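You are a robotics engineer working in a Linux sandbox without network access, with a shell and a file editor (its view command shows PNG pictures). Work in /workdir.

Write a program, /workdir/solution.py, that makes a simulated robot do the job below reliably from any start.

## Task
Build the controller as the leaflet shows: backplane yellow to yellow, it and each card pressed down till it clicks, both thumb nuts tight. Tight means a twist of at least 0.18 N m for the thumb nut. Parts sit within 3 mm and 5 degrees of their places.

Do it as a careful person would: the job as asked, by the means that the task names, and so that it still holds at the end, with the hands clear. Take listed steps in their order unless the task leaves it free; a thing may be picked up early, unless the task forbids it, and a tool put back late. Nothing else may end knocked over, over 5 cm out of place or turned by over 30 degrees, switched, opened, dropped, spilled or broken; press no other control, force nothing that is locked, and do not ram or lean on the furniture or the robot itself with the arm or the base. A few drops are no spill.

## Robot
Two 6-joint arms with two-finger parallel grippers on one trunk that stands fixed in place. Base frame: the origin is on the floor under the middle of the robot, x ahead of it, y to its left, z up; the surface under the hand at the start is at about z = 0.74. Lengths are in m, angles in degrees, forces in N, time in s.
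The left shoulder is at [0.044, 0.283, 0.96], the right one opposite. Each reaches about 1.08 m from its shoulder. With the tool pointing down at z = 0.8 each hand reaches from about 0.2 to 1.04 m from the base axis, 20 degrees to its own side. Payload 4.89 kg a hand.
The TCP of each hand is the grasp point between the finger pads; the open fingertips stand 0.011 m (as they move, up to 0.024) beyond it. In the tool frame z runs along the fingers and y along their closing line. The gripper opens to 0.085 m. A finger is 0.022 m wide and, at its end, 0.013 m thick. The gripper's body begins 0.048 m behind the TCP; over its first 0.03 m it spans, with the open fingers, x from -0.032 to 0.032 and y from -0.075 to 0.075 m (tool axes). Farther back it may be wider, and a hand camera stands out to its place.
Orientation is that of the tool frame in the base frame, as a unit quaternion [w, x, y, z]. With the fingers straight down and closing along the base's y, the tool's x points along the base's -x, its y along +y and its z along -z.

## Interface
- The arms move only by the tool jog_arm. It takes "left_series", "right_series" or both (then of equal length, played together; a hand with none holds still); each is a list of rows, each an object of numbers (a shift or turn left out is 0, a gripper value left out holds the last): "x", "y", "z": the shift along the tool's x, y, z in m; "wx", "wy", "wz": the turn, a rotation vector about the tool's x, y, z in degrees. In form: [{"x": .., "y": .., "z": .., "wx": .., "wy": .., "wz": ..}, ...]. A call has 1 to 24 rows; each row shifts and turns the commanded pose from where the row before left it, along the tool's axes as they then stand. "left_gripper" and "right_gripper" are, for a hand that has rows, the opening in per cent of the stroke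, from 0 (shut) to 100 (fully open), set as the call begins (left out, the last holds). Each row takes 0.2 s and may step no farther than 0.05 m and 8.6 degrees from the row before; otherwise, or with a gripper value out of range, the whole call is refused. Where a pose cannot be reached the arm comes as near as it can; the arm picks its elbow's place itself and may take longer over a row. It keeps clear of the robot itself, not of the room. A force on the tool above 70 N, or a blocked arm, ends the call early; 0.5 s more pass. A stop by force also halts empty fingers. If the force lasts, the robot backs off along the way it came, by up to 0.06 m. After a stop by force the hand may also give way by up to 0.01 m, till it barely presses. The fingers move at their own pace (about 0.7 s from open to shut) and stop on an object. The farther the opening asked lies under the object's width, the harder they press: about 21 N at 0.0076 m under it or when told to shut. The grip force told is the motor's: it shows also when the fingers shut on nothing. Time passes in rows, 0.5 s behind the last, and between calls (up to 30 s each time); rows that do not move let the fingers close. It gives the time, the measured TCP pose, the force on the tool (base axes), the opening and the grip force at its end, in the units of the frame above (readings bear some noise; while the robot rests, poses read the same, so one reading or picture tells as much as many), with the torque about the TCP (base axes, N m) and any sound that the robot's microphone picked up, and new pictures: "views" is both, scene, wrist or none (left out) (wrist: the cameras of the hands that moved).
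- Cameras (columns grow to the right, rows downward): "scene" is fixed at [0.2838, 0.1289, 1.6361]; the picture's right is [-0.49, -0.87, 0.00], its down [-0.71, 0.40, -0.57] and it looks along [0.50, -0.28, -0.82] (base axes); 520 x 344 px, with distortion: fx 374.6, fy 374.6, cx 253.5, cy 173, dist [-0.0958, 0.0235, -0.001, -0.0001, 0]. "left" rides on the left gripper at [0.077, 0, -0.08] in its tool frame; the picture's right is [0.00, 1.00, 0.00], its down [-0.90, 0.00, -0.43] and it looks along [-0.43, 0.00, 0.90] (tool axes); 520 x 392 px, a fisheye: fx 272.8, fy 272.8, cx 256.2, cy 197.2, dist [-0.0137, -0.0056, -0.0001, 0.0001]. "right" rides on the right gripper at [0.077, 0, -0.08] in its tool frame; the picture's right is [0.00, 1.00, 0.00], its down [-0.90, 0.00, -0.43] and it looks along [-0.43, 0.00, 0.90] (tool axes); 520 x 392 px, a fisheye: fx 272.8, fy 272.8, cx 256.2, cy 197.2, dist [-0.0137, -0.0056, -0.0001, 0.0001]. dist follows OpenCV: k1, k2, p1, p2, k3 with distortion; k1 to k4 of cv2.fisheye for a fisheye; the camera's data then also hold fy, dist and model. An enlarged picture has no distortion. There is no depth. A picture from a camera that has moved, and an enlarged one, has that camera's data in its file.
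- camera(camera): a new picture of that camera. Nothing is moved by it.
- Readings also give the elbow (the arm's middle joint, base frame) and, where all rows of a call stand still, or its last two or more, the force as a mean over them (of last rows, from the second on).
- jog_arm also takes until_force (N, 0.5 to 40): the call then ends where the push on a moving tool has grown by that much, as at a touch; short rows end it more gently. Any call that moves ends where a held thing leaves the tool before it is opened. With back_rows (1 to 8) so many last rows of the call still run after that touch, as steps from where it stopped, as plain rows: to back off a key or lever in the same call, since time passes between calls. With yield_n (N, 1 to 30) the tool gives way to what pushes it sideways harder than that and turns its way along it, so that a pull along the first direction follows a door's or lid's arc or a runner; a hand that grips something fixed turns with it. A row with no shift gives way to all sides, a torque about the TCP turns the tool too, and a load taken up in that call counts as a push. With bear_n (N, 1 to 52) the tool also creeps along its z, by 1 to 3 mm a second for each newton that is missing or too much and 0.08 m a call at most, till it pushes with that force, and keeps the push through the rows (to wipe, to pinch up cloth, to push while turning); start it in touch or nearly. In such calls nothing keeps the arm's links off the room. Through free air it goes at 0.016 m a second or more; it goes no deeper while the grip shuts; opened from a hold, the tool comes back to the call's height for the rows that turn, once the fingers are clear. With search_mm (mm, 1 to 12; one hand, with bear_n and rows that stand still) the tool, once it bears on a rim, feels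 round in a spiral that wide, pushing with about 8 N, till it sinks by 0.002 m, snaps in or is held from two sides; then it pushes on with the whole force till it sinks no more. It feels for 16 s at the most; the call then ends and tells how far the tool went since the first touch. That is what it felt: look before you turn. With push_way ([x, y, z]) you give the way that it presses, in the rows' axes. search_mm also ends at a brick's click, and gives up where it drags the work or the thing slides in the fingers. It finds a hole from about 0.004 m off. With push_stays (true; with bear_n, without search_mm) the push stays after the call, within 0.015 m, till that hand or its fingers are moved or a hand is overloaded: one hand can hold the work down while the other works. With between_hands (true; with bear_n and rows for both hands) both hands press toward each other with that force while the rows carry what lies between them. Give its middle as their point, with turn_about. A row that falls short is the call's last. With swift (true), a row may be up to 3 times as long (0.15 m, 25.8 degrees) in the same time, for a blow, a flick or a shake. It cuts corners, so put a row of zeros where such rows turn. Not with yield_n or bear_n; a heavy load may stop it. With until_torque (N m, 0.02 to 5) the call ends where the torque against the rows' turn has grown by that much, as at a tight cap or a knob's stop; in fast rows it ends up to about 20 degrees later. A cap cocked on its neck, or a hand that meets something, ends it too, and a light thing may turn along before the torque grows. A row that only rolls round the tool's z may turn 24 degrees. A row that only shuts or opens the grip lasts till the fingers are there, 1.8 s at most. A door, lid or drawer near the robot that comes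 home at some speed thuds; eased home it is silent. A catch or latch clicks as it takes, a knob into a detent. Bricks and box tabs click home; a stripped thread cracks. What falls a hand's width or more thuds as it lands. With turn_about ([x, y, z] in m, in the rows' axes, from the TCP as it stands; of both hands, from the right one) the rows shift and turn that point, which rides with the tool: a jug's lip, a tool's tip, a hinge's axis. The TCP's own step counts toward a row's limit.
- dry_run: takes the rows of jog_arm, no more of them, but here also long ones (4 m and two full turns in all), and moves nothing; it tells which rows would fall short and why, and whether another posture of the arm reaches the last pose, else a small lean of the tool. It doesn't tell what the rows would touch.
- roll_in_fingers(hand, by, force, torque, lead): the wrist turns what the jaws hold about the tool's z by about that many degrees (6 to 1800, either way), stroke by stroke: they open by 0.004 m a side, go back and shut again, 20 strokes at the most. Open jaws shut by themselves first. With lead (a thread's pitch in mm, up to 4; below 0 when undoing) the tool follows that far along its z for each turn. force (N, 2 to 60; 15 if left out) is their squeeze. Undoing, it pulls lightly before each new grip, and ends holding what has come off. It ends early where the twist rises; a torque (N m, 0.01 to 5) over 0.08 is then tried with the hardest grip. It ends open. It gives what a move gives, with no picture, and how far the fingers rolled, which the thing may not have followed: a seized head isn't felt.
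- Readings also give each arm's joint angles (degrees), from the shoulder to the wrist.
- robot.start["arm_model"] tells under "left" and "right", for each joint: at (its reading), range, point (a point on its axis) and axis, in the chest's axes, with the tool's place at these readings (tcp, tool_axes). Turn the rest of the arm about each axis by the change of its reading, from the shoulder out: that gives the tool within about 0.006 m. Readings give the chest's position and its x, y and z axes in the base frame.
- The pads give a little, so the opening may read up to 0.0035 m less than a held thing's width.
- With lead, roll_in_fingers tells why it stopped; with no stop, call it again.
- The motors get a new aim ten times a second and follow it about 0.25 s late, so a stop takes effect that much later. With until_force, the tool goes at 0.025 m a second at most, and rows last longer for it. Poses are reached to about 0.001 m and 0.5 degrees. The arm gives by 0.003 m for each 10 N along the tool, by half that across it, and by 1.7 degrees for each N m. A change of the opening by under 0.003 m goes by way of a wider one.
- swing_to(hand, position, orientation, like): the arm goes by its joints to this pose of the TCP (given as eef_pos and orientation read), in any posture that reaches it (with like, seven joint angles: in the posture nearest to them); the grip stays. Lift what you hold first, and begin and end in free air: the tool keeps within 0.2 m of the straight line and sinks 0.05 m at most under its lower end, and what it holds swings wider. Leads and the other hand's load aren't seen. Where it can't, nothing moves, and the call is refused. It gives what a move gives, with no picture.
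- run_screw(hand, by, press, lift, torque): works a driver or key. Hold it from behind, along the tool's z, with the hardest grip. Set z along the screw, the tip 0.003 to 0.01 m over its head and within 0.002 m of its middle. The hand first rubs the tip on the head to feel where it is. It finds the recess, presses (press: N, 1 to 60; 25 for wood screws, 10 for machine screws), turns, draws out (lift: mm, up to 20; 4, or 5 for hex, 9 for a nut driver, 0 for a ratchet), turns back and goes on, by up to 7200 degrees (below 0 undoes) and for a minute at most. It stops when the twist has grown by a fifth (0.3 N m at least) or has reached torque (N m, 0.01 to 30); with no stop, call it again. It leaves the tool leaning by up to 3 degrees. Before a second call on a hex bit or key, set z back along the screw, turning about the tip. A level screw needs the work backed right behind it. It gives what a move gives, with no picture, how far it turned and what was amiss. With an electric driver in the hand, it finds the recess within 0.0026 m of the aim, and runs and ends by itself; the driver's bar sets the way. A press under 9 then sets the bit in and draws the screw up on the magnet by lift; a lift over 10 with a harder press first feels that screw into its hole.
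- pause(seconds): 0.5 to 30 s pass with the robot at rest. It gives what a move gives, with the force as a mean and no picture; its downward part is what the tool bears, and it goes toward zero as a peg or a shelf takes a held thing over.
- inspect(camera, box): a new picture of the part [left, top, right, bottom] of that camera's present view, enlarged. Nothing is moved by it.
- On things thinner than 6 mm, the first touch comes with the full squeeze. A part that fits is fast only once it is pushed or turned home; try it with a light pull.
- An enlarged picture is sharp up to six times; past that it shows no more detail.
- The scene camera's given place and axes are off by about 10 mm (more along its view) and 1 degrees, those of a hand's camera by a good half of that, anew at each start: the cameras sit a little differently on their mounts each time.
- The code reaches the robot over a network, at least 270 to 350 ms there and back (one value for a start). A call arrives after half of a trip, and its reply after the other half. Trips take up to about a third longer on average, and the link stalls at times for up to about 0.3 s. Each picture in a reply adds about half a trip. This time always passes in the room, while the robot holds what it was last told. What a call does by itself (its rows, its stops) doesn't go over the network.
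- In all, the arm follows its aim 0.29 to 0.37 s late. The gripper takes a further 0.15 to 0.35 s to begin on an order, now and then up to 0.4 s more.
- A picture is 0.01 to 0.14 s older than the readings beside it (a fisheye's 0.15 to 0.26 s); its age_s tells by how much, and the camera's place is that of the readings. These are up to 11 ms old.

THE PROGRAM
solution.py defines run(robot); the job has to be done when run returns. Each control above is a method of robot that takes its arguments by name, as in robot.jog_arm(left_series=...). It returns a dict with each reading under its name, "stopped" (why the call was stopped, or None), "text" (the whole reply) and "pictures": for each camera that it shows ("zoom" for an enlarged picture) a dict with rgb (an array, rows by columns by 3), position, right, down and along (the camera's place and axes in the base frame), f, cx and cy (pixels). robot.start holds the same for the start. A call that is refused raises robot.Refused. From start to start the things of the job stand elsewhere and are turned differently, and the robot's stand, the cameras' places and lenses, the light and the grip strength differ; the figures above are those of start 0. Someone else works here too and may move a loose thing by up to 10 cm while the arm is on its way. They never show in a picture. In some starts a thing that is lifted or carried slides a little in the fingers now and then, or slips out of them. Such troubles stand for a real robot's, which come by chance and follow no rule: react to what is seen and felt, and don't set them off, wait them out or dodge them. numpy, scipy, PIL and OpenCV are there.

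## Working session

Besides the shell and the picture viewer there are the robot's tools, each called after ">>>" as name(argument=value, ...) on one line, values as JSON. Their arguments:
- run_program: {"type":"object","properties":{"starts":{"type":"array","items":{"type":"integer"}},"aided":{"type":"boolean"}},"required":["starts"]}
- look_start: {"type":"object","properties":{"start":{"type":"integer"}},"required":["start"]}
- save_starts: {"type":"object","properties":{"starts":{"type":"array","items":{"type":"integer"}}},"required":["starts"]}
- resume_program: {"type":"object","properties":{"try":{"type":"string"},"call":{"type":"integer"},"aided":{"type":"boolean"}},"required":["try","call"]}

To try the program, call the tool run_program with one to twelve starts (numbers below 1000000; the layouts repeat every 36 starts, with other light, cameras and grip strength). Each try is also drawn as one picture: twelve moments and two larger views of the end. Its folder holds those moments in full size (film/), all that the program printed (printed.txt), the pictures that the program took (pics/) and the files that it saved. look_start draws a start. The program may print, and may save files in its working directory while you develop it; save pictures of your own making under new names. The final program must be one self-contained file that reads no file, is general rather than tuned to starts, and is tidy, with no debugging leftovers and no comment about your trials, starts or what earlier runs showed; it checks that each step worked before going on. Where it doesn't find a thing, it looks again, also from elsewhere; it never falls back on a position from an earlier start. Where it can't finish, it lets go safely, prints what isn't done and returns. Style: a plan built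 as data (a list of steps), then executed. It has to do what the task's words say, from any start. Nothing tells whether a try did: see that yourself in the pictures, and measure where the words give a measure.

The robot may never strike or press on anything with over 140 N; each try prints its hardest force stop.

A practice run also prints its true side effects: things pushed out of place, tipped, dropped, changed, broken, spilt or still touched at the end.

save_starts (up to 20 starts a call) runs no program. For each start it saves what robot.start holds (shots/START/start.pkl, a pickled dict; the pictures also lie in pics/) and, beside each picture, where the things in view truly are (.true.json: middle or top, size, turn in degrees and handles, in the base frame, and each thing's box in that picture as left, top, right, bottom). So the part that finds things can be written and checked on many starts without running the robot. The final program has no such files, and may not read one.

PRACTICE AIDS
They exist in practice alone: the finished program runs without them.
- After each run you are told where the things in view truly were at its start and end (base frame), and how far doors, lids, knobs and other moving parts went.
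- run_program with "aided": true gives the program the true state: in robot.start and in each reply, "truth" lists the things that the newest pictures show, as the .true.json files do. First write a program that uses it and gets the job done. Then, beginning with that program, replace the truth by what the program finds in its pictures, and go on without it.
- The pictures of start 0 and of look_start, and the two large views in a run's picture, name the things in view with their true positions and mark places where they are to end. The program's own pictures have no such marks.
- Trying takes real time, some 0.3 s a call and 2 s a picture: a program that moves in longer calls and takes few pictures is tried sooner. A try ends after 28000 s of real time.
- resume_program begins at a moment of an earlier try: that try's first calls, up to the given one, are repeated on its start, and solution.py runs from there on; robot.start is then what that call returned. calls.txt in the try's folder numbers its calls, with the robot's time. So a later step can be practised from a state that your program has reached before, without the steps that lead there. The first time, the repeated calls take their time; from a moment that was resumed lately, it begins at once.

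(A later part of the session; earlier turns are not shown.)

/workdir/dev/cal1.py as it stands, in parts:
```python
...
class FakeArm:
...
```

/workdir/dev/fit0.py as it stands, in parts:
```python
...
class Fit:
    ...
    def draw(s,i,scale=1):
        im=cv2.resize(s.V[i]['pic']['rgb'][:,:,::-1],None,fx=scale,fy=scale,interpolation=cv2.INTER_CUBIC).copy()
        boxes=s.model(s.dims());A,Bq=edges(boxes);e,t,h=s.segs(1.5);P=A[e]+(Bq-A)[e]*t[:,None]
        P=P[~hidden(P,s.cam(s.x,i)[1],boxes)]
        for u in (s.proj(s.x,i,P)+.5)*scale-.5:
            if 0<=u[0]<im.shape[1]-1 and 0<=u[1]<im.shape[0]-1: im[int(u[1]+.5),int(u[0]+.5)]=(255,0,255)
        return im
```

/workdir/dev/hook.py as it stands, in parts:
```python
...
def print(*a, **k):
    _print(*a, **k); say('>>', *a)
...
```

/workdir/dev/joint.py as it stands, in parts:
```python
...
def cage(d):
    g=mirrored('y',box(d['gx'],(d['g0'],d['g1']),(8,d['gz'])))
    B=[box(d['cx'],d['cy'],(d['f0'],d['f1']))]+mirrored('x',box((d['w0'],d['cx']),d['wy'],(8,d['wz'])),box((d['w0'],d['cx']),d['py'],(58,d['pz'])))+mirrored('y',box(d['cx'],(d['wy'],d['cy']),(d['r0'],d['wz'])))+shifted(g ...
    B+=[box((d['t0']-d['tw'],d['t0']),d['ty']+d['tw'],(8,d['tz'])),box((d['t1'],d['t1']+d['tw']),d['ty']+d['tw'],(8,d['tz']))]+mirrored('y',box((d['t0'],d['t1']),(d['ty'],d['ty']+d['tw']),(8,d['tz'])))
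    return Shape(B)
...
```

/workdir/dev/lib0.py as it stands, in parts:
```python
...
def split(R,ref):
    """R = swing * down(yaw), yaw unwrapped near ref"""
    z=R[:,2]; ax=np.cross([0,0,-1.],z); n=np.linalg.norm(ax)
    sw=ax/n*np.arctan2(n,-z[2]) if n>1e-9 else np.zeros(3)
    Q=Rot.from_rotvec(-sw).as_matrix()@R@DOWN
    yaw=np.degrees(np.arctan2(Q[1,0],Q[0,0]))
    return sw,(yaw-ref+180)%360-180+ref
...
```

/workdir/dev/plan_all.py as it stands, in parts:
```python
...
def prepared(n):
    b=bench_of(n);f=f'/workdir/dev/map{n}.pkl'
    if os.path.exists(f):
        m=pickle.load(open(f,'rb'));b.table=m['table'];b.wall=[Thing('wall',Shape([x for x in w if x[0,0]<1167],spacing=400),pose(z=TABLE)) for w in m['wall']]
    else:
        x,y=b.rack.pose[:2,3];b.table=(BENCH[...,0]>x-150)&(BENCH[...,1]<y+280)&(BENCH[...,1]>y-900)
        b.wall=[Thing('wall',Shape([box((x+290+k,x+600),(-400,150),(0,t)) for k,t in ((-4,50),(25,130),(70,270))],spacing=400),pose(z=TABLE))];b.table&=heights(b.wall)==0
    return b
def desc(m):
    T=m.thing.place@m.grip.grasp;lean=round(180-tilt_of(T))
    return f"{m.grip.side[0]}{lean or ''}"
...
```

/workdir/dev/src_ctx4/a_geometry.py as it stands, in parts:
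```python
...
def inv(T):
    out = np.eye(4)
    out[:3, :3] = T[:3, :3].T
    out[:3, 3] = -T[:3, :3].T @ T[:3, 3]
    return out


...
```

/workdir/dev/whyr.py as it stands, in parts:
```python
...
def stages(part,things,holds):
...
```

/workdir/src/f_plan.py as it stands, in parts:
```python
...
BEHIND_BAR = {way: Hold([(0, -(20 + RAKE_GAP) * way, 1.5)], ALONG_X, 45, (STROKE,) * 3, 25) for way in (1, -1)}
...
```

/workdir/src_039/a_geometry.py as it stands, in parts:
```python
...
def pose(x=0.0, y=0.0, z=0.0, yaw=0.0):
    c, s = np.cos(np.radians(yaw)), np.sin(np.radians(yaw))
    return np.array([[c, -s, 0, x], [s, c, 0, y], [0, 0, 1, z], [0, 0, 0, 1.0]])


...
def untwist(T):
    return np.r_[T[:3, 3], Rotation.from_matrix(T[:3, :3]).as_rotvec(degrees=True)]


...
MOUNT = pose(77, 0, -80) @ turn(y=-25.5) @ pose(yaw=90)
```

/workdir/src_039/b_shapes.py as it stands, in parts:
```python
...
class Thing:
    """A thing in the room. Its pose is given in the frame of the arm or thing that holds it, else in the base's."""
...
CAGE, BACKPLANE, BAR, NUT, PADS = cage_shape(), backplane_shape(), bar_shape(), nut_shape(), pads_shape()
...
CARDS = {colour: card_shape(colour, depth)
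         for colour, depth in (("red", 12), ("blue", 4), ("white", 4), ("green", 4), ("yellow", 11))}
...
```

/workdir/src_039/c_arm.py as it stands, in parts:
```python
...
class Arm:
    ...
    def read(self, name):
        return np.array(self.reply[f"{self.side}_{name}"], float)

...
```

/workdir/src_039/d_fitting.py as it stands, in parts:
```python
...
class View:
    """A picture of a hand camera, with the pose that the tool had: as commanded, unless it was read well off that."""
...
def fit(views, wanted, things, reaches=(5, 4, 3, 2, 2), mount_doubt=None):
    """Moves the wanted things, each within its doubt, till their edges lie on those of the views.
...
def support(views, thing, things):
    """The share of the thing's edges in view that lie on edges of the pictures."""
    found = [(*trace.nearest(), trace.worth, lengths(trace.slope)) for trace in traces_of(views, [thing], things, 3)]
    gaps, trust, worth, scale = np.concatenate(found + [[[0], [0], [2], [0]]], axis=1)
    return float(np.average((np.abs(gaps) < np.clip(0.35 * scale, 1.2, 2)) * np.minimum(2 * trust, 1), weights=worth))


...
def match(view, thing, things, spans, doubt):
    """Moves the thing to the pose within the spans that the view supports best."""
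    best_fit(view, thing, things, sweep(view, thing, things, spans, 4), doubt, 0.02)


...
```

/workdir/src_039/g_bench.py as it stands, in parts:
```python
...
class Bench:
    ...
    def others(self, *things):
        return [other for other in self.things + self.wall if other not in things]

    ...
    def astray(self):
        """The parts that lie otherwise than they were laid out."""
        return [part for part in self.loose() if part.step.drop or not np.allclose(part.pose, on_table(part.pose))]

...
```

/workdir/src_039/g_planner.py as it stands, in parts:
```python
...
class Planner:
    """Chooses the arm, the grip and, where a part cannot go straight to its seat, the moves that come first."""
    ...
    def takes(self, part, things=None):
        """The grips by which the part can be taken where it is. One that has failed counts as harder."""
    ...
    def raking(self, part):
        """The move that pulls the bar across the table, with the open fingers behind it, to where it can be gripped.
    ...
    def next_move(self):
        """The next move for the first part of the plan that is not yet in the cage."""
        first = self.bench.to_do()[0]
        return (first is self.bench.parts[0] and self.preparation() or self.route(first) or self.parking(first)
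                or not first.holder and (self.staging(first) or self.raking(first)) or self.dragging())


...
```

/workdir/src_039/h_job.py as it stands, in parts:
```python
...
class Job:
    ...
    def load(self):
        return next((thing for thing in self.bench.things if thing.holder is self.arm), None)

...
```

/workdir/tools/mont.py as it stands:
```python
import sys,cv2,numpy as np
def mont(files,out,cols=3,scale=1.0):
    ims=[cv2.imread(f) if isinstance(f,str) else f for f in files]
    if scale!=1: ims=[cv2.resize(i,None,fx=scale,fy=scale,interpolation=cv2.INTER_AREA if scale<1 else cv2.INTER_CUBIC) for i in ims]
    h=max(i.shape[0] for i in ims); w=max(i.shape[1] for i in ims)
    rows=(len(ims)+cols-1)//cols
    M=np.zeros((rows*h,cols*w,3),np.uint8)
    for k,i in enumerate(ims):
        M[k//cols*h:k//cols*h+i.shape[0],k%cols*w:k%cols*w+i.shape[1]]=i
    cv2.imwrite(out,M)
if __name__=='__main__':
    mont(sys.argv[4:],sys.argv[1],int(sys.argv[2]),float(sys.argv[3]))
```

```bash
cd /workdir && grep -c "not in its seat" runs/03[2-9]_start*/printed.txt | grep -v ":0"; python3 tools/mont.py v/a.png 4 0.62 runs/039_start261/pics/{094,098,212,215,223,244,256,258,260,262,264,268}_zoom.png; sed -n 76,232p runs/039_start261/calls.txt | awk '{printf "%s:%s%s ", $1,$2,($4=="inspect"?"i":"")}'
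```

```text
runs/032_start184/printed.txt:1
runs/032_start189/printed.txt:1
runs/033_start195/printed.txt:1
runs/033_start200/printed.txt:1
runs/039_start255/printed.txt:3
runs/039_start261/printed.txt:2
76:223.9i 77:226.7 78:228.7 79:230.5 80:232.3 81:234.1 82:235.9 83:237.8 84:239.6 85:240.8 86:242.5 87:244.3 88:246.1 89:247.9 90:249.7 91:251.5 92:252.8 93:254.5 94:256.3 95:258.1 96:259.9 97:261.7 98:263.5 99:265.0 100:266.8 101:268.5 102:270.3 103:272.1 104:273.9 105:275.6 106:276.9 107:278.7 108:280.5 109:282.3 110:284.1 111:285.9 112:287.7 113:289.2 114:291.0 115:292.8 116:294.6 117:296.4 118:298.2 119:300.0 120:301.4 121:303.2 122:305.0 123:306.8 124:308.5 125:310.3 126:312.1 127:313.4 128:315.2 129:317.0 130:318.8 131:320.6 132:322.5 133:324.3 134:325.3 135:327.1 136:328.9 137:330.7 138:332.4 139:334.2 140:336.0 141:337.0 142:338.8 143:340.6 144:342.4 145:344.1 146:345.9 147:348.5 148:350.5 149:353.0 150:355.5 151:360.9 152:363.0 153:364.8 154:366.6 155:368.4 156:370.2 157:371.9 158:373.7 159:375.7 160:378.0 161:379.8 162:385.2 163:387.2 164:389.0 165:390.8 166:392.6 167:394.4 168:396.2 169:398.0 170:399.4 171:401.2 172:403.0 173:404.8 174:406.5 175:408.3 176:410.3 177:412.6 178:415.6 179:415.9i 180:419.2 181:422.2 182:422.5i 183:424.4 184:427.8 185:429.6 186:432.9 187:436.1 188:438.3 189:438.6i 190:441.5 191:444.4 192:445.6 193:447.4 194:449.2 195:451.2 196:452.9 197:454.6 198:457.4 199:458.9 200:460.6 201:462.4 202:464.2 203:466.0 204:467.8 205:469.6 206:471.6 207:473.2 208:475.6 209:475.9i 210:478.3 211:478.6i 212:481.2 213:481.6i 214:484.5 215:484.9i 216:487.9 217:488.2i 218:520.8 219:521.1i 220:523.5 221:523.9i 222:526.5 223:526.9i 224:529.9 225:530.2i 226:533.2 227:533.5i 228:548.5 229:550.9 230:551.3i 231:553.1 232:556.5 
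```

View /workdir/v/a.png

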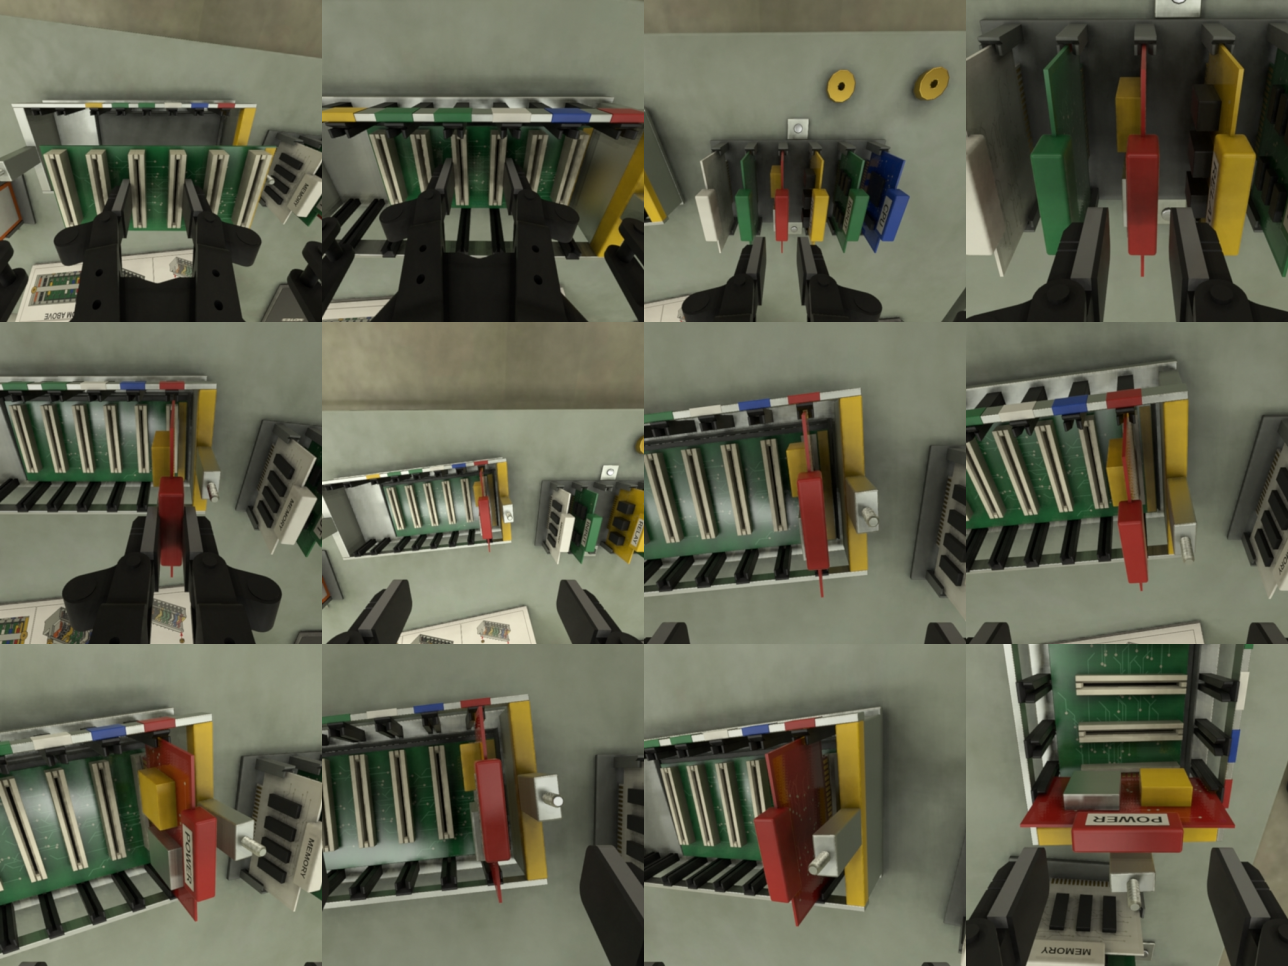

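```bash
cd /workdir && cat > dev/t_263.py <<'EOF'
exec(open('/workdir/dev/whyr.py').read().split("ims=[]")[0])
def scene(dx=0,dyaw=0,along=0):
    b=prepared(11)
    b.cage.pose=pose(698,-216,740,-83)
    for p in b.parts[:9]: p.pose=pose(p.step.x,0,p.step.z);p.holder=b.cage
    b.parts[9].pose=pose(786+dx,-196,740,94+dyaw)@pose(x=along)
    return b
if __name__=='__main__':
  b=scene();bar=b.parts[9];p=Planner(b)
  print(inv(b.cage.pose)@bar.pose)
  print('astray',b.astray(),'takes',len(p.takes(bar)),'rake',p.raking(bar))
  stages(bar,b.others(bar),bar.step.holds+bar.step.spare_holds+tuple(BEHIND_BAR.values()))
  for dx in range(-20,41,5):
    b=scene(dx);bar=b.parts[9];p=Planner(b);t=time.time();m=p.next_move()
    print(dx,m and (m.manner,desc(m)),round(time.time()-t))
EOF
OMP_NUM_THREADS=1 timeout 300 python3 dev/t_263.py; grep -h -A3 "backplane" runs/036_start23[1-4]/log.txt | head -40 | cut -c1-200
```

```text
[[-1.   -0.05  0.   -9.13]
 [ 0.05 -1.    0.   89.78]
 [ 0.    0.    1.    0.  ]
 [ 0.    0.    0.    1.  ]]
astray [] takes 0 rake None
   hold 8 right w 85 [16, 15, 15] best finger 30.0 (table) hand 26.8 (table) wrist 30.0 lean 25
   hold 9 right w 85 [18, 17, 17] best finger -3.9 (cage) hand -1.3 (cage) wrist 30.0 lean 30
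-20 None 2
-15 None 2
-10 None 2
-5 None 2
0 None 1
5 None 1
10 ('rake', 'r25') 1
15 ('rake', 'r20') 2
20 ('lay', 'r12') 3
25 ('lay', 'r8') 3
30 ('install', 'r5') 0
35 ('install', 'r') 0
40 ('install', 'r') 0
[14 26s v5]   find backplane True [ 719. -413.  740.] yaw 108 tilt 0 6s
[14 26s v5]   find retaining bar True [ 933. -195.  740.] yaw -90 tilt 0 16s
[14 26s v5]   find thumb nut True [ 671. -130.  740.] yaw -0 tilt 0 2s
[14 26s v5]   find thumb nut True [ 975. -152.  740.] yaw 0 tilt 0 2s
--
[31 99s v7] == install backplane right lean 0 w 38 from [ 719. -413.  740.] yaw 108 tilt 0 to [804. -75. 751.] yaw -77 tilt 0 (9s)
[35 117s v8]   fit backplane  [-0.4 -1.   0.  -0.   0.   0.1] sup 0.84 col 0.93 err [ 0.7 -0.2 -0.4] yaw -0.4 tilt 0
[39 128s v9]   fit backplane  [-0.   0.8 -0.  -0.  -0.   0.1] sup 0.88 col 0.86 err [-0.  -0.4 -0.4] yaw -0.3 tilt 0
[42 136s v9]   grip 0 Ft [-0.4  0.1 -0.6] M [-5.7 -1.8  2. ] w 38.4
[46 146s v10]   fit cage  [ 1.   1.2 -0.   0.   0.  -0. ] sup 0.87 col 0.92 err [ 1.2 -0.6  0.2] yaw -0.2 tilt 0
[49 156s v11]   fit cage  [-0.3 -0.   0.  -0.   0.   0. ] sup 0.74 col 0.98 err [ 1.1 -0.3  0.3] yaw -0.2 tilt 0
[49 156s v11]   fit backplane HELD [ 0.   0.3 -1.1  0.2 -0.   0. ] sup 0.73 col 0.89 err [ 1.2 -0.3  0.4] yaw -0.2 tilt 0
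[51 163s v11]   touch 4.1 short F [-1.2 -0.2 -0.3]
[56 172s v11]    ! heard: snap
[56 172s v11]   ease False Ft [ 1.5 -2.9 -3. ] M [-20.8  14.8   9. ] w 38.4
--
[14 26s v5]   find backplane True [ 709. -617.  740.] yaw -69 tilt 0 6s
[14 26s v5]   find retaining bar True [ 861. -277.  740.] yaw -94 tilt 0 17s
[14 26s v5]   find thumb nut True [903.  16. 740.] yaw 0 tilt 0 2s
[14 26s v5]   find thumb nut True [835. -68. 740.] yaw -0 tilt 0 2s
--
[29 92s v7] == install backplane right lean 0 w 38 from [ 709. -617.  740.] yaw -69 tilt 0 to [ 715. -186.  751.] yaw -81 tilt 0 (8s)
[33 110s v8]   fit backplane  [-4.9  0.7 -0.  -0.  -0.  -0.1] sup 0.88 col 0.76 err [ 0.1 -0.5 -0.4] yaw -0.2 tilt 0
[37 121s v9]   fit backplane  [-0.  -0.7  0.  -0.  -0.  -0.1] sup 0.90 col 0.91 err [-0.6 -0.7 -0.4] yaw -0.3 tilt 0
[40 129s v9]   grip 0 Ft [-0.3  1.1  0.2] M [0.8 3.5 0. ] w 38.4
[43 137s v10]   fit cage  [-1.  -0.   0.   0.  -0.  -0.2] sup 0.82 col 0.94 err [-0.1 -0.6  0.3] yaw -0.0 tilt 0
[46 148s v11]   fit cage  [-0.3  1.6  0.  -0.  -0.  -0. ] sup 0.68 col 0.99 err [ 1.5 -0.   0.3] yaw -0.1 tilt 0
[46 148s v11]   fit backplane HELD [ 0.   1.2 -0.2  0.4 -0.  -0.1] sup 0.71 col 0.63 err [ 2.2 -0.7  1.1] yaw -0.1 tilt 0
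[48 154s v11]   touch 6.0 short F [-1.7  2.3 -0.2]
[54 165s v11]   ease True Ft [ 1.9 -0.  -4.2] M [ 1.8  1.3 -2. ] w 38.4
[55 166s v11]    ! heard: snap
--
[14 25s v5]   find backplane True [ 758. -532.  740.] yaw -178 tilt 0 6s
[14 25s v5]   find retaining bar True [ 929. -143.  740.] yaw 83 tilt 0 18s
[14 25s v5]   find thumb nut True [935. 177. 740.] yaw 0 tilt 0 1s
[14 25s v5]   find thumb nut True [ 951. -312.  740.] yaw -0 tilt 0 1s
--
[30 97s v7] == install backplane right lean 0 w 38 from [ 758. -532.  740.] yaw -178 tilt 0 to [ 796. -161.  751.] yaw -99 tilt 0 (8s)
[33 111s v8]   fit backplane  [-1.5 -0.4 -0.   0.  -0.   0. ] sup 0.82 col 0.60 err [ 1.   1.1 -0.4] yaw 0.3 tilt 0
[37 121s v9]   fit backplane  [ 0.4  0.3  0.  -0.   0.  -0.1] sup 0.83 col 0.67 err [ 0.5  0.7 -0.4] yaw 0.2 tilt 0
```

```bash
cd /workdir && python3 - <<'EOF'
import glob
for f in sorted(glob.glob('runs/03[89]_start*/calls.txt')):
    L=[l.split() for l in open(f)]
    s=''.join({'jog_arm':'.','inspect':'i','camera':'C','roll_in_fingers':'R'}.get(l[3],'?') for l in L)
    import re
    runs=[len(x) for x in re.split('[iCR]',s)]
    print(f[5:17],[r for r in runs if r>=12])
EOF
```

```text
038_start246 [12, 12, 20, 20, 13, 12, 12, 18, 30, 30, 18, 19]
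038_start247 [12, 27, 13, 13, 19, 13, 13, 21, 17, 32, 18]
038_start248 [12, 14, 12, 12, 14, 26, 22, 13, 17, 15, 17, 17, 23, 18, 12, 18]
038_start249 [13, 13, 25, 21, 19, 19, 12, 22, 12, 16, 25, 19, 19, 18]
038_start250 [13, 13, 12, 19, 14, 25, 12, 15, 15, 18, 25, 17, 13]
038_start251 [13, 12, 19, 12, 13, 13, 13, 25, 25, 18]
038_start252 [12, 22, 22, 12, 20, 23, 14, 24, 18, 18, 12]
038_start253 [12, 31, 22, 13, 26, 12, 12, 17, 19, 17, 18, 46, 19]
038_start254 [12, 12, 13, 13, 19, 21, 18, 15, 21, 20, 22, 24, 13, 18]
038_start255 [14, 12, 13, 12, 22, 12]
038_start256 [12, 21, 13, 25, 21, 27, 13, 18, 24, 12, 18]
038_start257 [12, 12, 13, 15, 13, 18, 20, 18, 25, 18, 17, 12]
039_start255 [12, 13, 76, 25, 18, 25, 12, 20, 21, 13, 12, 16, 18, 13, 18]
039_start258 [12, 20, 19, 12, 19, 12, 23, 17, 13, 17]
039_start259 [18, 20, 26, 19, 20, 26, 24, 26, 12, 24]
039_start260 [13, 12, 13, 19, 13, 12, 21, 19, 23, 17, 19, 18]
039_start261 [12, 13, 102, 19, 18, 33, 20, 23, 24, 24, 12, 31, 17, 12, 18]
039_start262 [13, 14, 27, 20, 12, 13, 18, 19, 26, 25, 24, 12, 18]
039_start263 [14, 16, 18, 21, 12, 12, 18, 17]
039_start264 [20, 20, 22, 21, 13, 20, 24, 22]
039_start265 [13, 14, 12, 13, 12, 13, 16, 12, 17, 38, 13, 22, 18]
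039_start266 [12, 12, 12, 19, 23, 22, 19, 23, 18, 24, 18]
039_start267 [13, 12, 18, 13, 18, 22, 13, 12, 12, 17, 38, 18, 12, 18]
039_start268 [12, 13, 20, 14, 12, 12, 12, 12, 18, 17, 18]
```

```bash
cd /workdir && cat > dev/t_261.py <<'EOF'
exec(open('/workdir/dev/plan_all.py').read().split("if __name__")[0])
def view(run,n,width=85):
    j=json.load(open(f'/workdir/runs/{run}/pics/{n:03}_zoom.json'));j['rgb']=cv2.imread(f'/workdir/runs/{run}/pics/{n:03}_zoom.png')[:,:,::-1]
    a=FakeArm('right');a.width=width;read=pose(*np.multiply(j["position"],1000));read[:3,:3]=np.transpose([j["right"],j["down"],j["along"]]);a.T=read@inv(MOUNT)
    a.table_colour=np.array([150,165,150.],np.float32);v=View(a,j);v.raw=j['rgb'];return v
def rel(run,ns,cagepose,card=True,width=85,z=11):
    cage=Thing('cage',CAGE,cagepose);bp=Thing('bp',BACKPLANE,cagepose@pose(-28,0,z));red=Thing('red',CARDS['red'],cagepose@pose(-98,0,17))
    ims=[]
    for n in ns:
        V=[view(run,n,width)];cage.pose=cagepose;things=[cage]
        match(V[0],cage,[cage],(16,16,0,0,0,3),(8,8,8,1,1,1))
        fit(V,{cage:(8,8,8,1,1,1)},things,(14,10,7,5,4,3,2,2))
        bp.pose=cage.pose@pose(-28,0,z);red.pose=cage.pose@pose(-98,0,17);things=[cage,bp]+[red]*card
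        fit(V,{bp:(4,4,4,4,4,3)},things,(10,7,5,4,3,2,2))
        if card: fit(V,{red:(2,2,6,3,3,1)},things,(10,7,5,4,3,2,2))
        print(n,'cage sup %.2f'%support(V,cage,things),'bp sup %.2f'%support(V,bp,things),untwist(inv(pose(-28,0,11))@inv(cage.pose)@bp.pose).round(1),'red',untwist(inv(pose(-98,0,14.5))@inv(cage.pose)@red.pose).round(1) if card else '')
        ims.append(draw(V[0],things,things))
    return ims
C=pose(821,-287,740,-84)
ims=rel('039_start261',[98],C,False,38,23)+rel('039_start261',[223],C,False,12)+rel('039_start261',[256,258,260,262,264,307,309,311,313,315],C)
mont([ims[k] for k in (0,1,4,6)],'/workdir/v/a.png',2)
EOF
OMP_NUM_THREADS=1 timeout 300 python3 dev/t_261.py; ls runs/039_start255/pics | grep zoom.png | sed -n 55,75p | tr '\n' ' '
```

```text
98 cage sup 0.76 bp sup 0.60 [ 1.1  0.7 10.6 -0.5  2.3  0.7] red 
223 cage sup 0.75 bp sup 0.74 [-0.5 -1.9  2.3  3.9  0.3 -0.1] red 
256 cage sup 0.82 bp sup 0.67 [-0.5 -0.1  2.9  4.1  0.1  0.3] red [-0.5  1.2  7.7  1.   1.2  0. ]
258 cage sup 0.75 bp sup 0.73 [-0.5 -5.1  2.   3.3  0.2 -0.2] red [-0.8 -0.6  6.1 -2.3  1.3  0.1]
260 cage sup 0.76 bp sup 0.62 [-0.3 -0.2  2.4 -0.5  1.3  0.7] red [-1.5 -1.   7.1 -1.5  3.   0.5]
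262 cage sup 0.78 bp sup 0.64 [-0.4 -1.4  1.6  3.4  0.2 -0.1] red [-0.9 -0.8  7.4 -2.   1.5 -0.1]
264 cage sup 0.82 bp sup 0.79 [-0.6 -0.   2.1  3.5 -0.2 -0. ] red [-0.7 -0.3  7.3 -0.   0.1  0.2]
307 cage sup 0.80 bp sup 0.71 [-0.5 -0.8  4.5  2.6 -0.9  0.1] red [ 0.5  1.7  8.3  1.4 -0.3 -1.2]
309 cage sup 0.76 bp sup 0.76 [-0.5 -5.3  3.9  2.7 -0.7  0. ] red [ 1.6  0.2 -0.2  0.8 -0.6 -0.5]
311 cage sup 0.74 bp sup 0.62 [-0.3 -0.4  4.6  1.1  0.1  0.5] red [-1.3 -1.3  9.  -1.7  3.3  0.8]
313 cage sup 0.77 bp sup 0.64 [-0.4 -0.   3.9  2.7 -0.6  0.1] red [-0.8 -0.3  8.4 -1.6  1.6  0.2]
315 cage sup 0.83 bp sup 0.54 [-1.  -0.2  1.8 -0.2  0.8  0.1] red [ 0.6  0.1  5.4  0.1 -0.7  0.4]
218_zoom.png 233_zoom.png 238_zoom.png 244_zoom.png 247_zoom.png 328_zoom.png 331_zoom.png 339_zoom.png 366_zoom.png 368_zoom.png 370_zoom.png 372_zoom.png 374_zoom.png 377_zoom.png 379_zoom.png 381_zoom.png 383_zoom.png 385_zoom.png 388_zoom.png 395_zoom.png 415_zoom.png 
```

View /workdir/v/a.png

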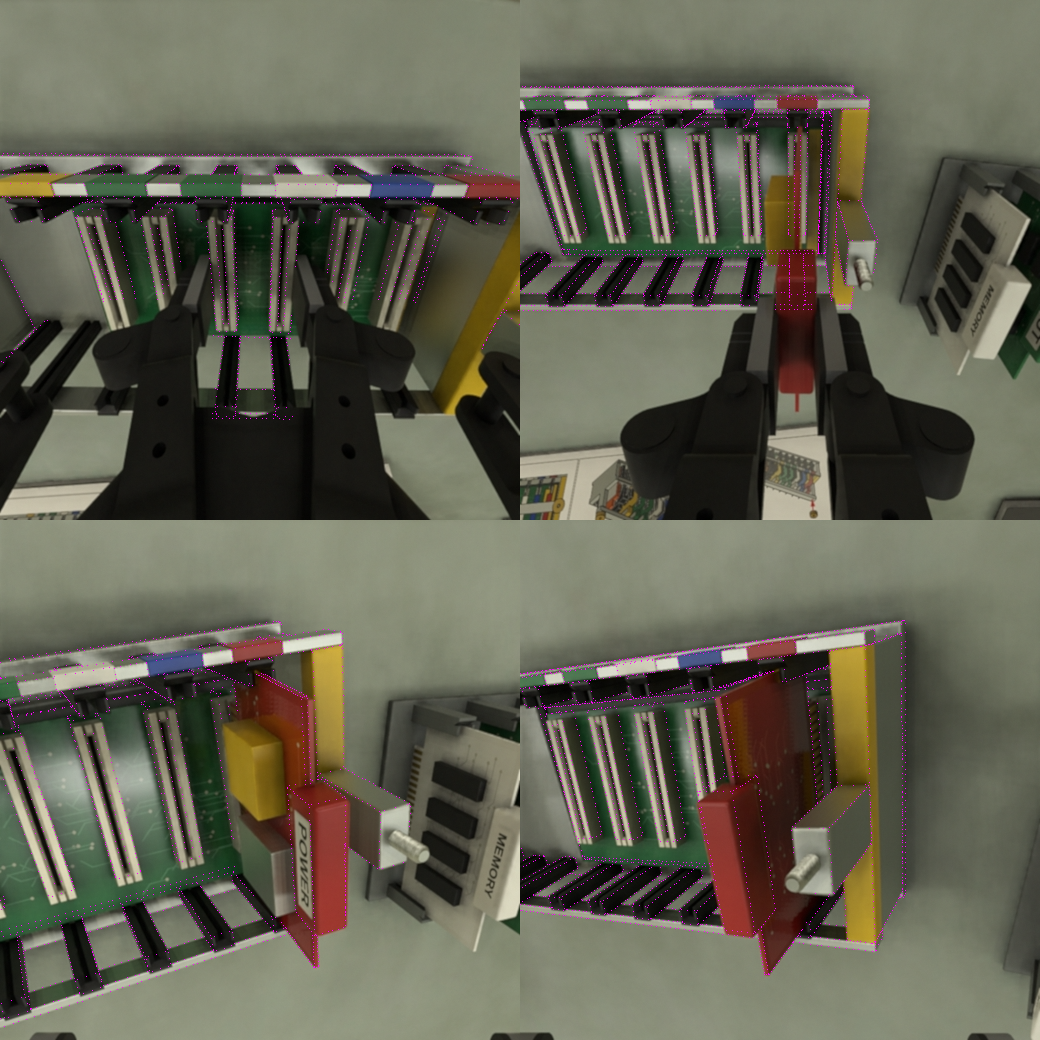

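```bash
cd /workdir && python3 - <<'EOF'
import glob,re
for f in sorted(glob.glob('runs/03[2-7]_start*/log.txt')):
    L=open(f).read().split('\n')
    idx=[i for i,l in enumerate(L) if '== install backplane' in l]
    if not idx: continue
    i=idx[-1];out=[];err=''
    for l in L[i+1:]:
        if '== ' in l and 'backplane' not in l: break
        if 'HELD' in l: out.append('H'+re.sub(r'\s+',' ',l[l.index('err')+3:l.index('tilt')]))
        elif 'fit cage' in l: err='C'+re.sub(r'\s+',' ',l[l.index('err')+3:l.index('tilt')]) if 'err' in l else ''
        elif 'snap' in l: out.append('SNAP')
        elif 'pop' in l: out.append('POP')
        elif 'touch' in l: out.append('t'+l.split('touch')[1].split()[0])
        elif ' grip ' in l: out.append('g')
        elif 'press' in l: out.append('P')
    print(f[5:17],err,' '.join(out)[2:150])
EOF
```

```text
032_start180 C [0.6 0.3 0.3] yaw 0.0  H [ 0.3 -0.6 0.4] yaw -0.0  t3.8 SNAP g
032_start181 C [-0.2 -0.3 0.3] yaw -0.4  H [-0.5 0.3 -0.3] yaw -0.3  t4.8 t8.3 g SNAP t8.1 P
032_start182 C [ 0.2 -1. 0.3] yaw -0.6  H [ 0.9 -1.3 2.5] yaw -0.6  SNAP t3.0 g
032_start183 C [-0. -1.7 0.3] yaw -0.0  H [ 0.7 -1.7 1.6] yaw -0.2  SNAP t3.9 g
032_start184 C [ 2. -1.2 0.2] yaw 0.4  H [ 1.5 -0.9 1.7] yaw 0.4  t5.9 SNAP t2.3 g
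032_start185 C [ 0.7 -0.3 0.3] yaw -0.0  H [ 0.1 -0.4 1.3] yaw -0.0  t3.6 t7.2 g SNAP t8.1 P
032_start186 C [ 0.2 -0.3 0.3] yaw 0.0  H [-1.1 -0.2 1.4] yaw -0.6  t7.0 SNAP g
032_start187 C [-0.1 -0.1 0.3] yaw -0.3  H [ 0. -0.6 0.4] yaw -0.3  t4.1 SNAP g
032_start188 C [ 0. -0.9 0.3] yaw -0.4  H [ 0.1 -1.2 0.6] yaw 0.7  t3.0 SNAP g
032_start189 C [0.8 0.7 0.3] yaw 0.2  H [-0.3 -1. -0.2] yaw 0.3  t5.4 SNAP t2.9 g
032_start190 C [0.3 0.7 0.3] yaw 0.0  H [3.5 0.8 0.3] yaw 0.1  t7.0 t1.7 g t6.2 SNAP P
032_start191 C [ 0.9 -1. 0.3] yaw 0.4  H [-0.1 -0.7 0.7] yaw 0.6  t4.2 SNAP g
033_start192  g
033_start193 C [0.5 0.4 0.3] yaw -0.3  H [1.1 0.5 0.4] yaw -0.5  t4.5 SNAP g
033_start194 C [0.4 1.2 0.2] yaw -0.3  g SNAP t7.3 P
033_start195 C [ 1.1 -0. 0.3] yaw -0.3  H [0.9 0.7 0.1] yaw -0.1  t5.3 SNAP g
033_start196 C [ 1.1 -0.5 0.3] yaw 0.0  H [ 0.1 0.2 -0.8] yaw -0.1  SNAP t3.2 g
033_start197 C [0.4 0. 0.3] yaw -0.1  H [-0.4 -0.9 0.6] yaw 0.0  t4.5 SNAP g
033_start198 C [-0.2 0.2 0.3] yaw -0.2  H [-0. -0.2 0.2] yaw 0.6  t4.1 SNAP g
033_start200 C [ 0.9 -1.5 0.3] yaw -0.2  H [-1.8 -1.1 1.5] yaw -0.3  t6.4 SNAP t3.0 g
033_start201 C [1.2 0.2 0.3] yaw -0.4  H [ 0.2 -0.2 2.2] yaw -0.5  t6.7 SNAP t2.7 g
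033_start202  g SNAP t6.3 P
033_start204 C [-0.1 1.1 0.3] yaw 0.1  H [-0.8 0.5 2.6] yaw 0.3  t3.4 SNAP g
033_start205 C [0.2 1.2 0.3] yaw 0.1  H [-0. 0.6 1.9] yaw 0.1  t7.0 t3.3 SNAP g
034_start206 C [-0.5 0.9 0.3] yaw -0.4  H [-0.6 0.4 0.7] yaw -0.3  t5.4 SNAP t1.9 g
034_start207 C [0.2 0.2 0.3] yaw 0.2  H [-0.7 -0.8 0.1] yaw 0.3  t3.7 SNAP g
034_start208 C [ 0.6 -0.4 0.3] yaw 0.1  H [ 0.3 -0.3 -0.2] yaw 0.0  SNAP t2.6 g
034_start209 C [ 1.6 -0.4 0.3] yaw 0.5  H [ 0.6 -0.1 2.4] yaw 0.6  t5.9 SNAP t4.0 g
034_start210 C [-1. -1.3 0.3] yaw 0.2  H [-1.3 -0.7 0.2] yaw 0.3  t3.6 SNAP g
034_start211 C [ 2.4 -1.1 -6.8] yaw -0.0  H [-0.2 0.1 0.7] yaw -0.0  t4.8 SNAP H [ 0.5 -0.8 4.3] yaw -0.2  t3.9 t6.5 t7.8 t7.7 t5.4 t6.4 POP SNAP t6.8 t6.1 t6.7 t6.4 t6.2 t5.3 POP t9.4 SNAP 
034_start212 C [ 0.6 -0.5 0.3] yaw -0.2  H [0.8 0.4 0.3] yaw -0.2  SNAP t2.4 g
034_start213 C [1.2 0.1 0.3] yaw 0.1  H [ 1. 0. -0.1] yaw 0.3  t6.1 SNAP t2.9 g
034_start214 C [ 0.7 -0.4 0.3] yaw 0.4  H [ 0.5 -0.3 -0.1] yaw 0.4  t3.9 SNAP t1.6 g
034_start215 C [ 0.5 -0.6 0.2] yaw -0.4  H [-0.6 -0.3 0.9] yaw -0.2  SNAP t2.9 g
034_start216 C [ 0.2 -0.5 0.3] yaw 0.2  H [-0.2 -0.7 0.3] yaw 0.2  t3.6 t6.3 SNAP g
034_start217 C [ 0.4 -0.2 0.3] yaw -0.3  H [ 1.3 -0.3 1.1] yaw 0.6  t2.9 SNAP g
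035_start211 C [ 1. -0.9 0.3] yaw -0.1  H [-0.3 -0.8 0.1] yaw -0.4  t4.4 SNAP g
035_start215 C [-0.4 -0.5 0.3] yaw -0.2  H [-1.3 1. 1.3] yaw 0.0  t4.0 SNAP g
035_start218 C [ 0.1 -0.1 0.3] yaw 0.3  H [ 0.8 0.2 -1.2] yaw 0.0  t3.8 SNAP g
035_start219 C [-0.4 -0. 0.3] yaw 0.2  H [-1. 0.5 1.9] yaw 0.4  t6.0 SNAP t2.4 g
035_start220 C [ 0.6 -0.1 0.3] yaw -0.1  H [-0.5 -0.6 0.5] yaw -0.0  t4.1 SNAP g
035_start221 C [0.1 0.2 0.3] yaw -0.2  H [ 0.3 -0.8 1.5] yaw -0.1  SNAP t3.3 g
035_start222 C [0.2 0.3 0.3] yaw 0.4  H [ 0.4 0.5 -0.2] yaw 0.3  t4.6 SNAP g
035_start223 C [ 0.4 -0.3 0.3] yaw -0.6  H [ 0.3 1.5 -0.7] yaw -0.6  SNAP t3.1 g
035_start224 C [-0.7 -1. 0.3] yaw -0.2  H [-0.5 -3. -0.2] yaw -0.3  t6.1 SNAP g
035_start225 C [1.5 0.9 0.3] yaw 0.3  H [ 1.5 -2.2 0.9] yaw -0.5  t8.0 SNAP t3.2 g
035_start226 C [1.1 0.4 0.3] yaw 0.0  H [0.8 1.6 0.2] yaw 0.1  t3.3 SNAP g
035_start227 C [ 0.9 -0.8 0.3] yaw -0.2  H [-0.5 -1.6 0.2] yaw -0.2  t4.0 SNAP g
036_start219 C [-0.1 0.2 0.3] yaw 0.2  .1 t9.0 t7.6 g H [-1.2 1.6 0.2] yaw 0.1  t6.4 t5.0 SNAP g
036_start223 C [1. 1.2 0.3] yaw 0.0  H [ 0.6 1.6 -0.2] yaw 0.0  t6.3 SNAP g
036_start226 C [0.2 0.6 0.2] yaw 0.1  H [-1. 0.9 1.6] yaw 0.1  t4.8 SNAP g
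036_start228 C [ 0.5 -0.8 0.3] yaw 0.1  H [ 1.3 -0.4 2.7] yaw 0.3  t5.9 SNAP g
036_start229 C [1. 0.4 0.3] yaw -0.3  H [ 1. -0.1 0.8] yaw -0.3  t4.0 SNAP g
036_start230 C [0.7 0.3 0.3] yaw 0.2  H [0.1 0.3 1.7] yaw 0.4  t5.4 SNAP g
036_start231 C [ 1.1 -0.3 0.3] yaw -0.2  H [ 1.2 -0.3 0.4] yaw -0.2  t4.1 SNAP g
036_start232 C [ 1.5 -0. 0.3] yaw -0.1  H [ 2.2 -0.7 1.1] yaw -0.1  t6.0 SNAP t4.0 g
036_start233 C [1.3 1.3 0.3] yaw 0.2  H [0.1 0.2 1.5] yaw 0.1  t4.1 SNAP g
036_start234 C [-0.3 -0.2 0.3] yaw -0.7  H [-0.3 -0.7 1.1] yaw -0.7  t2.8 SNAP g
036_start235 C [ 0.4 -0.8 0.3] yaw 0.1  H [-0.4 0.1 0.3] yaw 0.2  SNAP t3.6 g
036_start236 C [-0.4 0. 0.3] yaw 0.4  H [-0.7 0.6 -1.3] yaw 0.6  SNAP t3.5 g
037_start226 C [0.8 0. 0.3] yaw 0.0  H [ 1.1 -1. 0.1] yaw 0.1  t3.6 SNAP g
037_start229 C [1.4 0.2 0.3] yaw -0.3  H [0.9 0.7 1. ] yaw 0.7  t4.1 SNAP g
037_start236 C [ 1.3 -0.4 0.3] yaw -0.3  H [ 0.9 -0.3 1.2] yaw -0.2  t4.9 SNAP g
037_start237 C [-0.4 -1. 0.2] yaw 0.1  H [-0.8 -0.7 0.2] yaw 0.1  SNAP t2.1 g
037_start238 C [-0.1 -0.1 0.3] yaw 0.3  H [0. 0.2 1. ] yaw 0.3  t4.8 SNAP g
037_start239 C [ 2. -0.5 0.3] yaw 0.3  H [ 0.1 -0.6 0.6] yaw -0.7  t7.7 SNAP t3.6 g
037_start240 C [0.2 0.2 0.2] yaw 0.1  H [-0.5 -0. 1.4] yaw -0.0  t4.4 SNAP g
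037_start241 C [-0. -0.9 0.2] yaw -0.2  H [-0.6 -0.8 1.8] yaw -0.2  SNAP t1.8 g
037_start242 C [-0.2 0.2 0.3] yaw -0.5  H [ 0. -0.2 0.1] yaw -0.4  t3.7 SNAP g
037_start243 C [0.7 0.5 0.3] yaw -0.0  H [ 0.3 -0.2 -0.6] yaw 0.1  t3.7 SNAP g
037_start244 C [ 1.8 -0.5 0.3] yaw -0.1  H [ 0.6 -0.1 1.5] yaw -0.1  t3.8 SNAP g
037_start245 C [ 0.9 -0.1 0.3] yaw 0.6  H [-1.1 -0.1 0.3] yaw -0.5  t5.4 SNAP g
```

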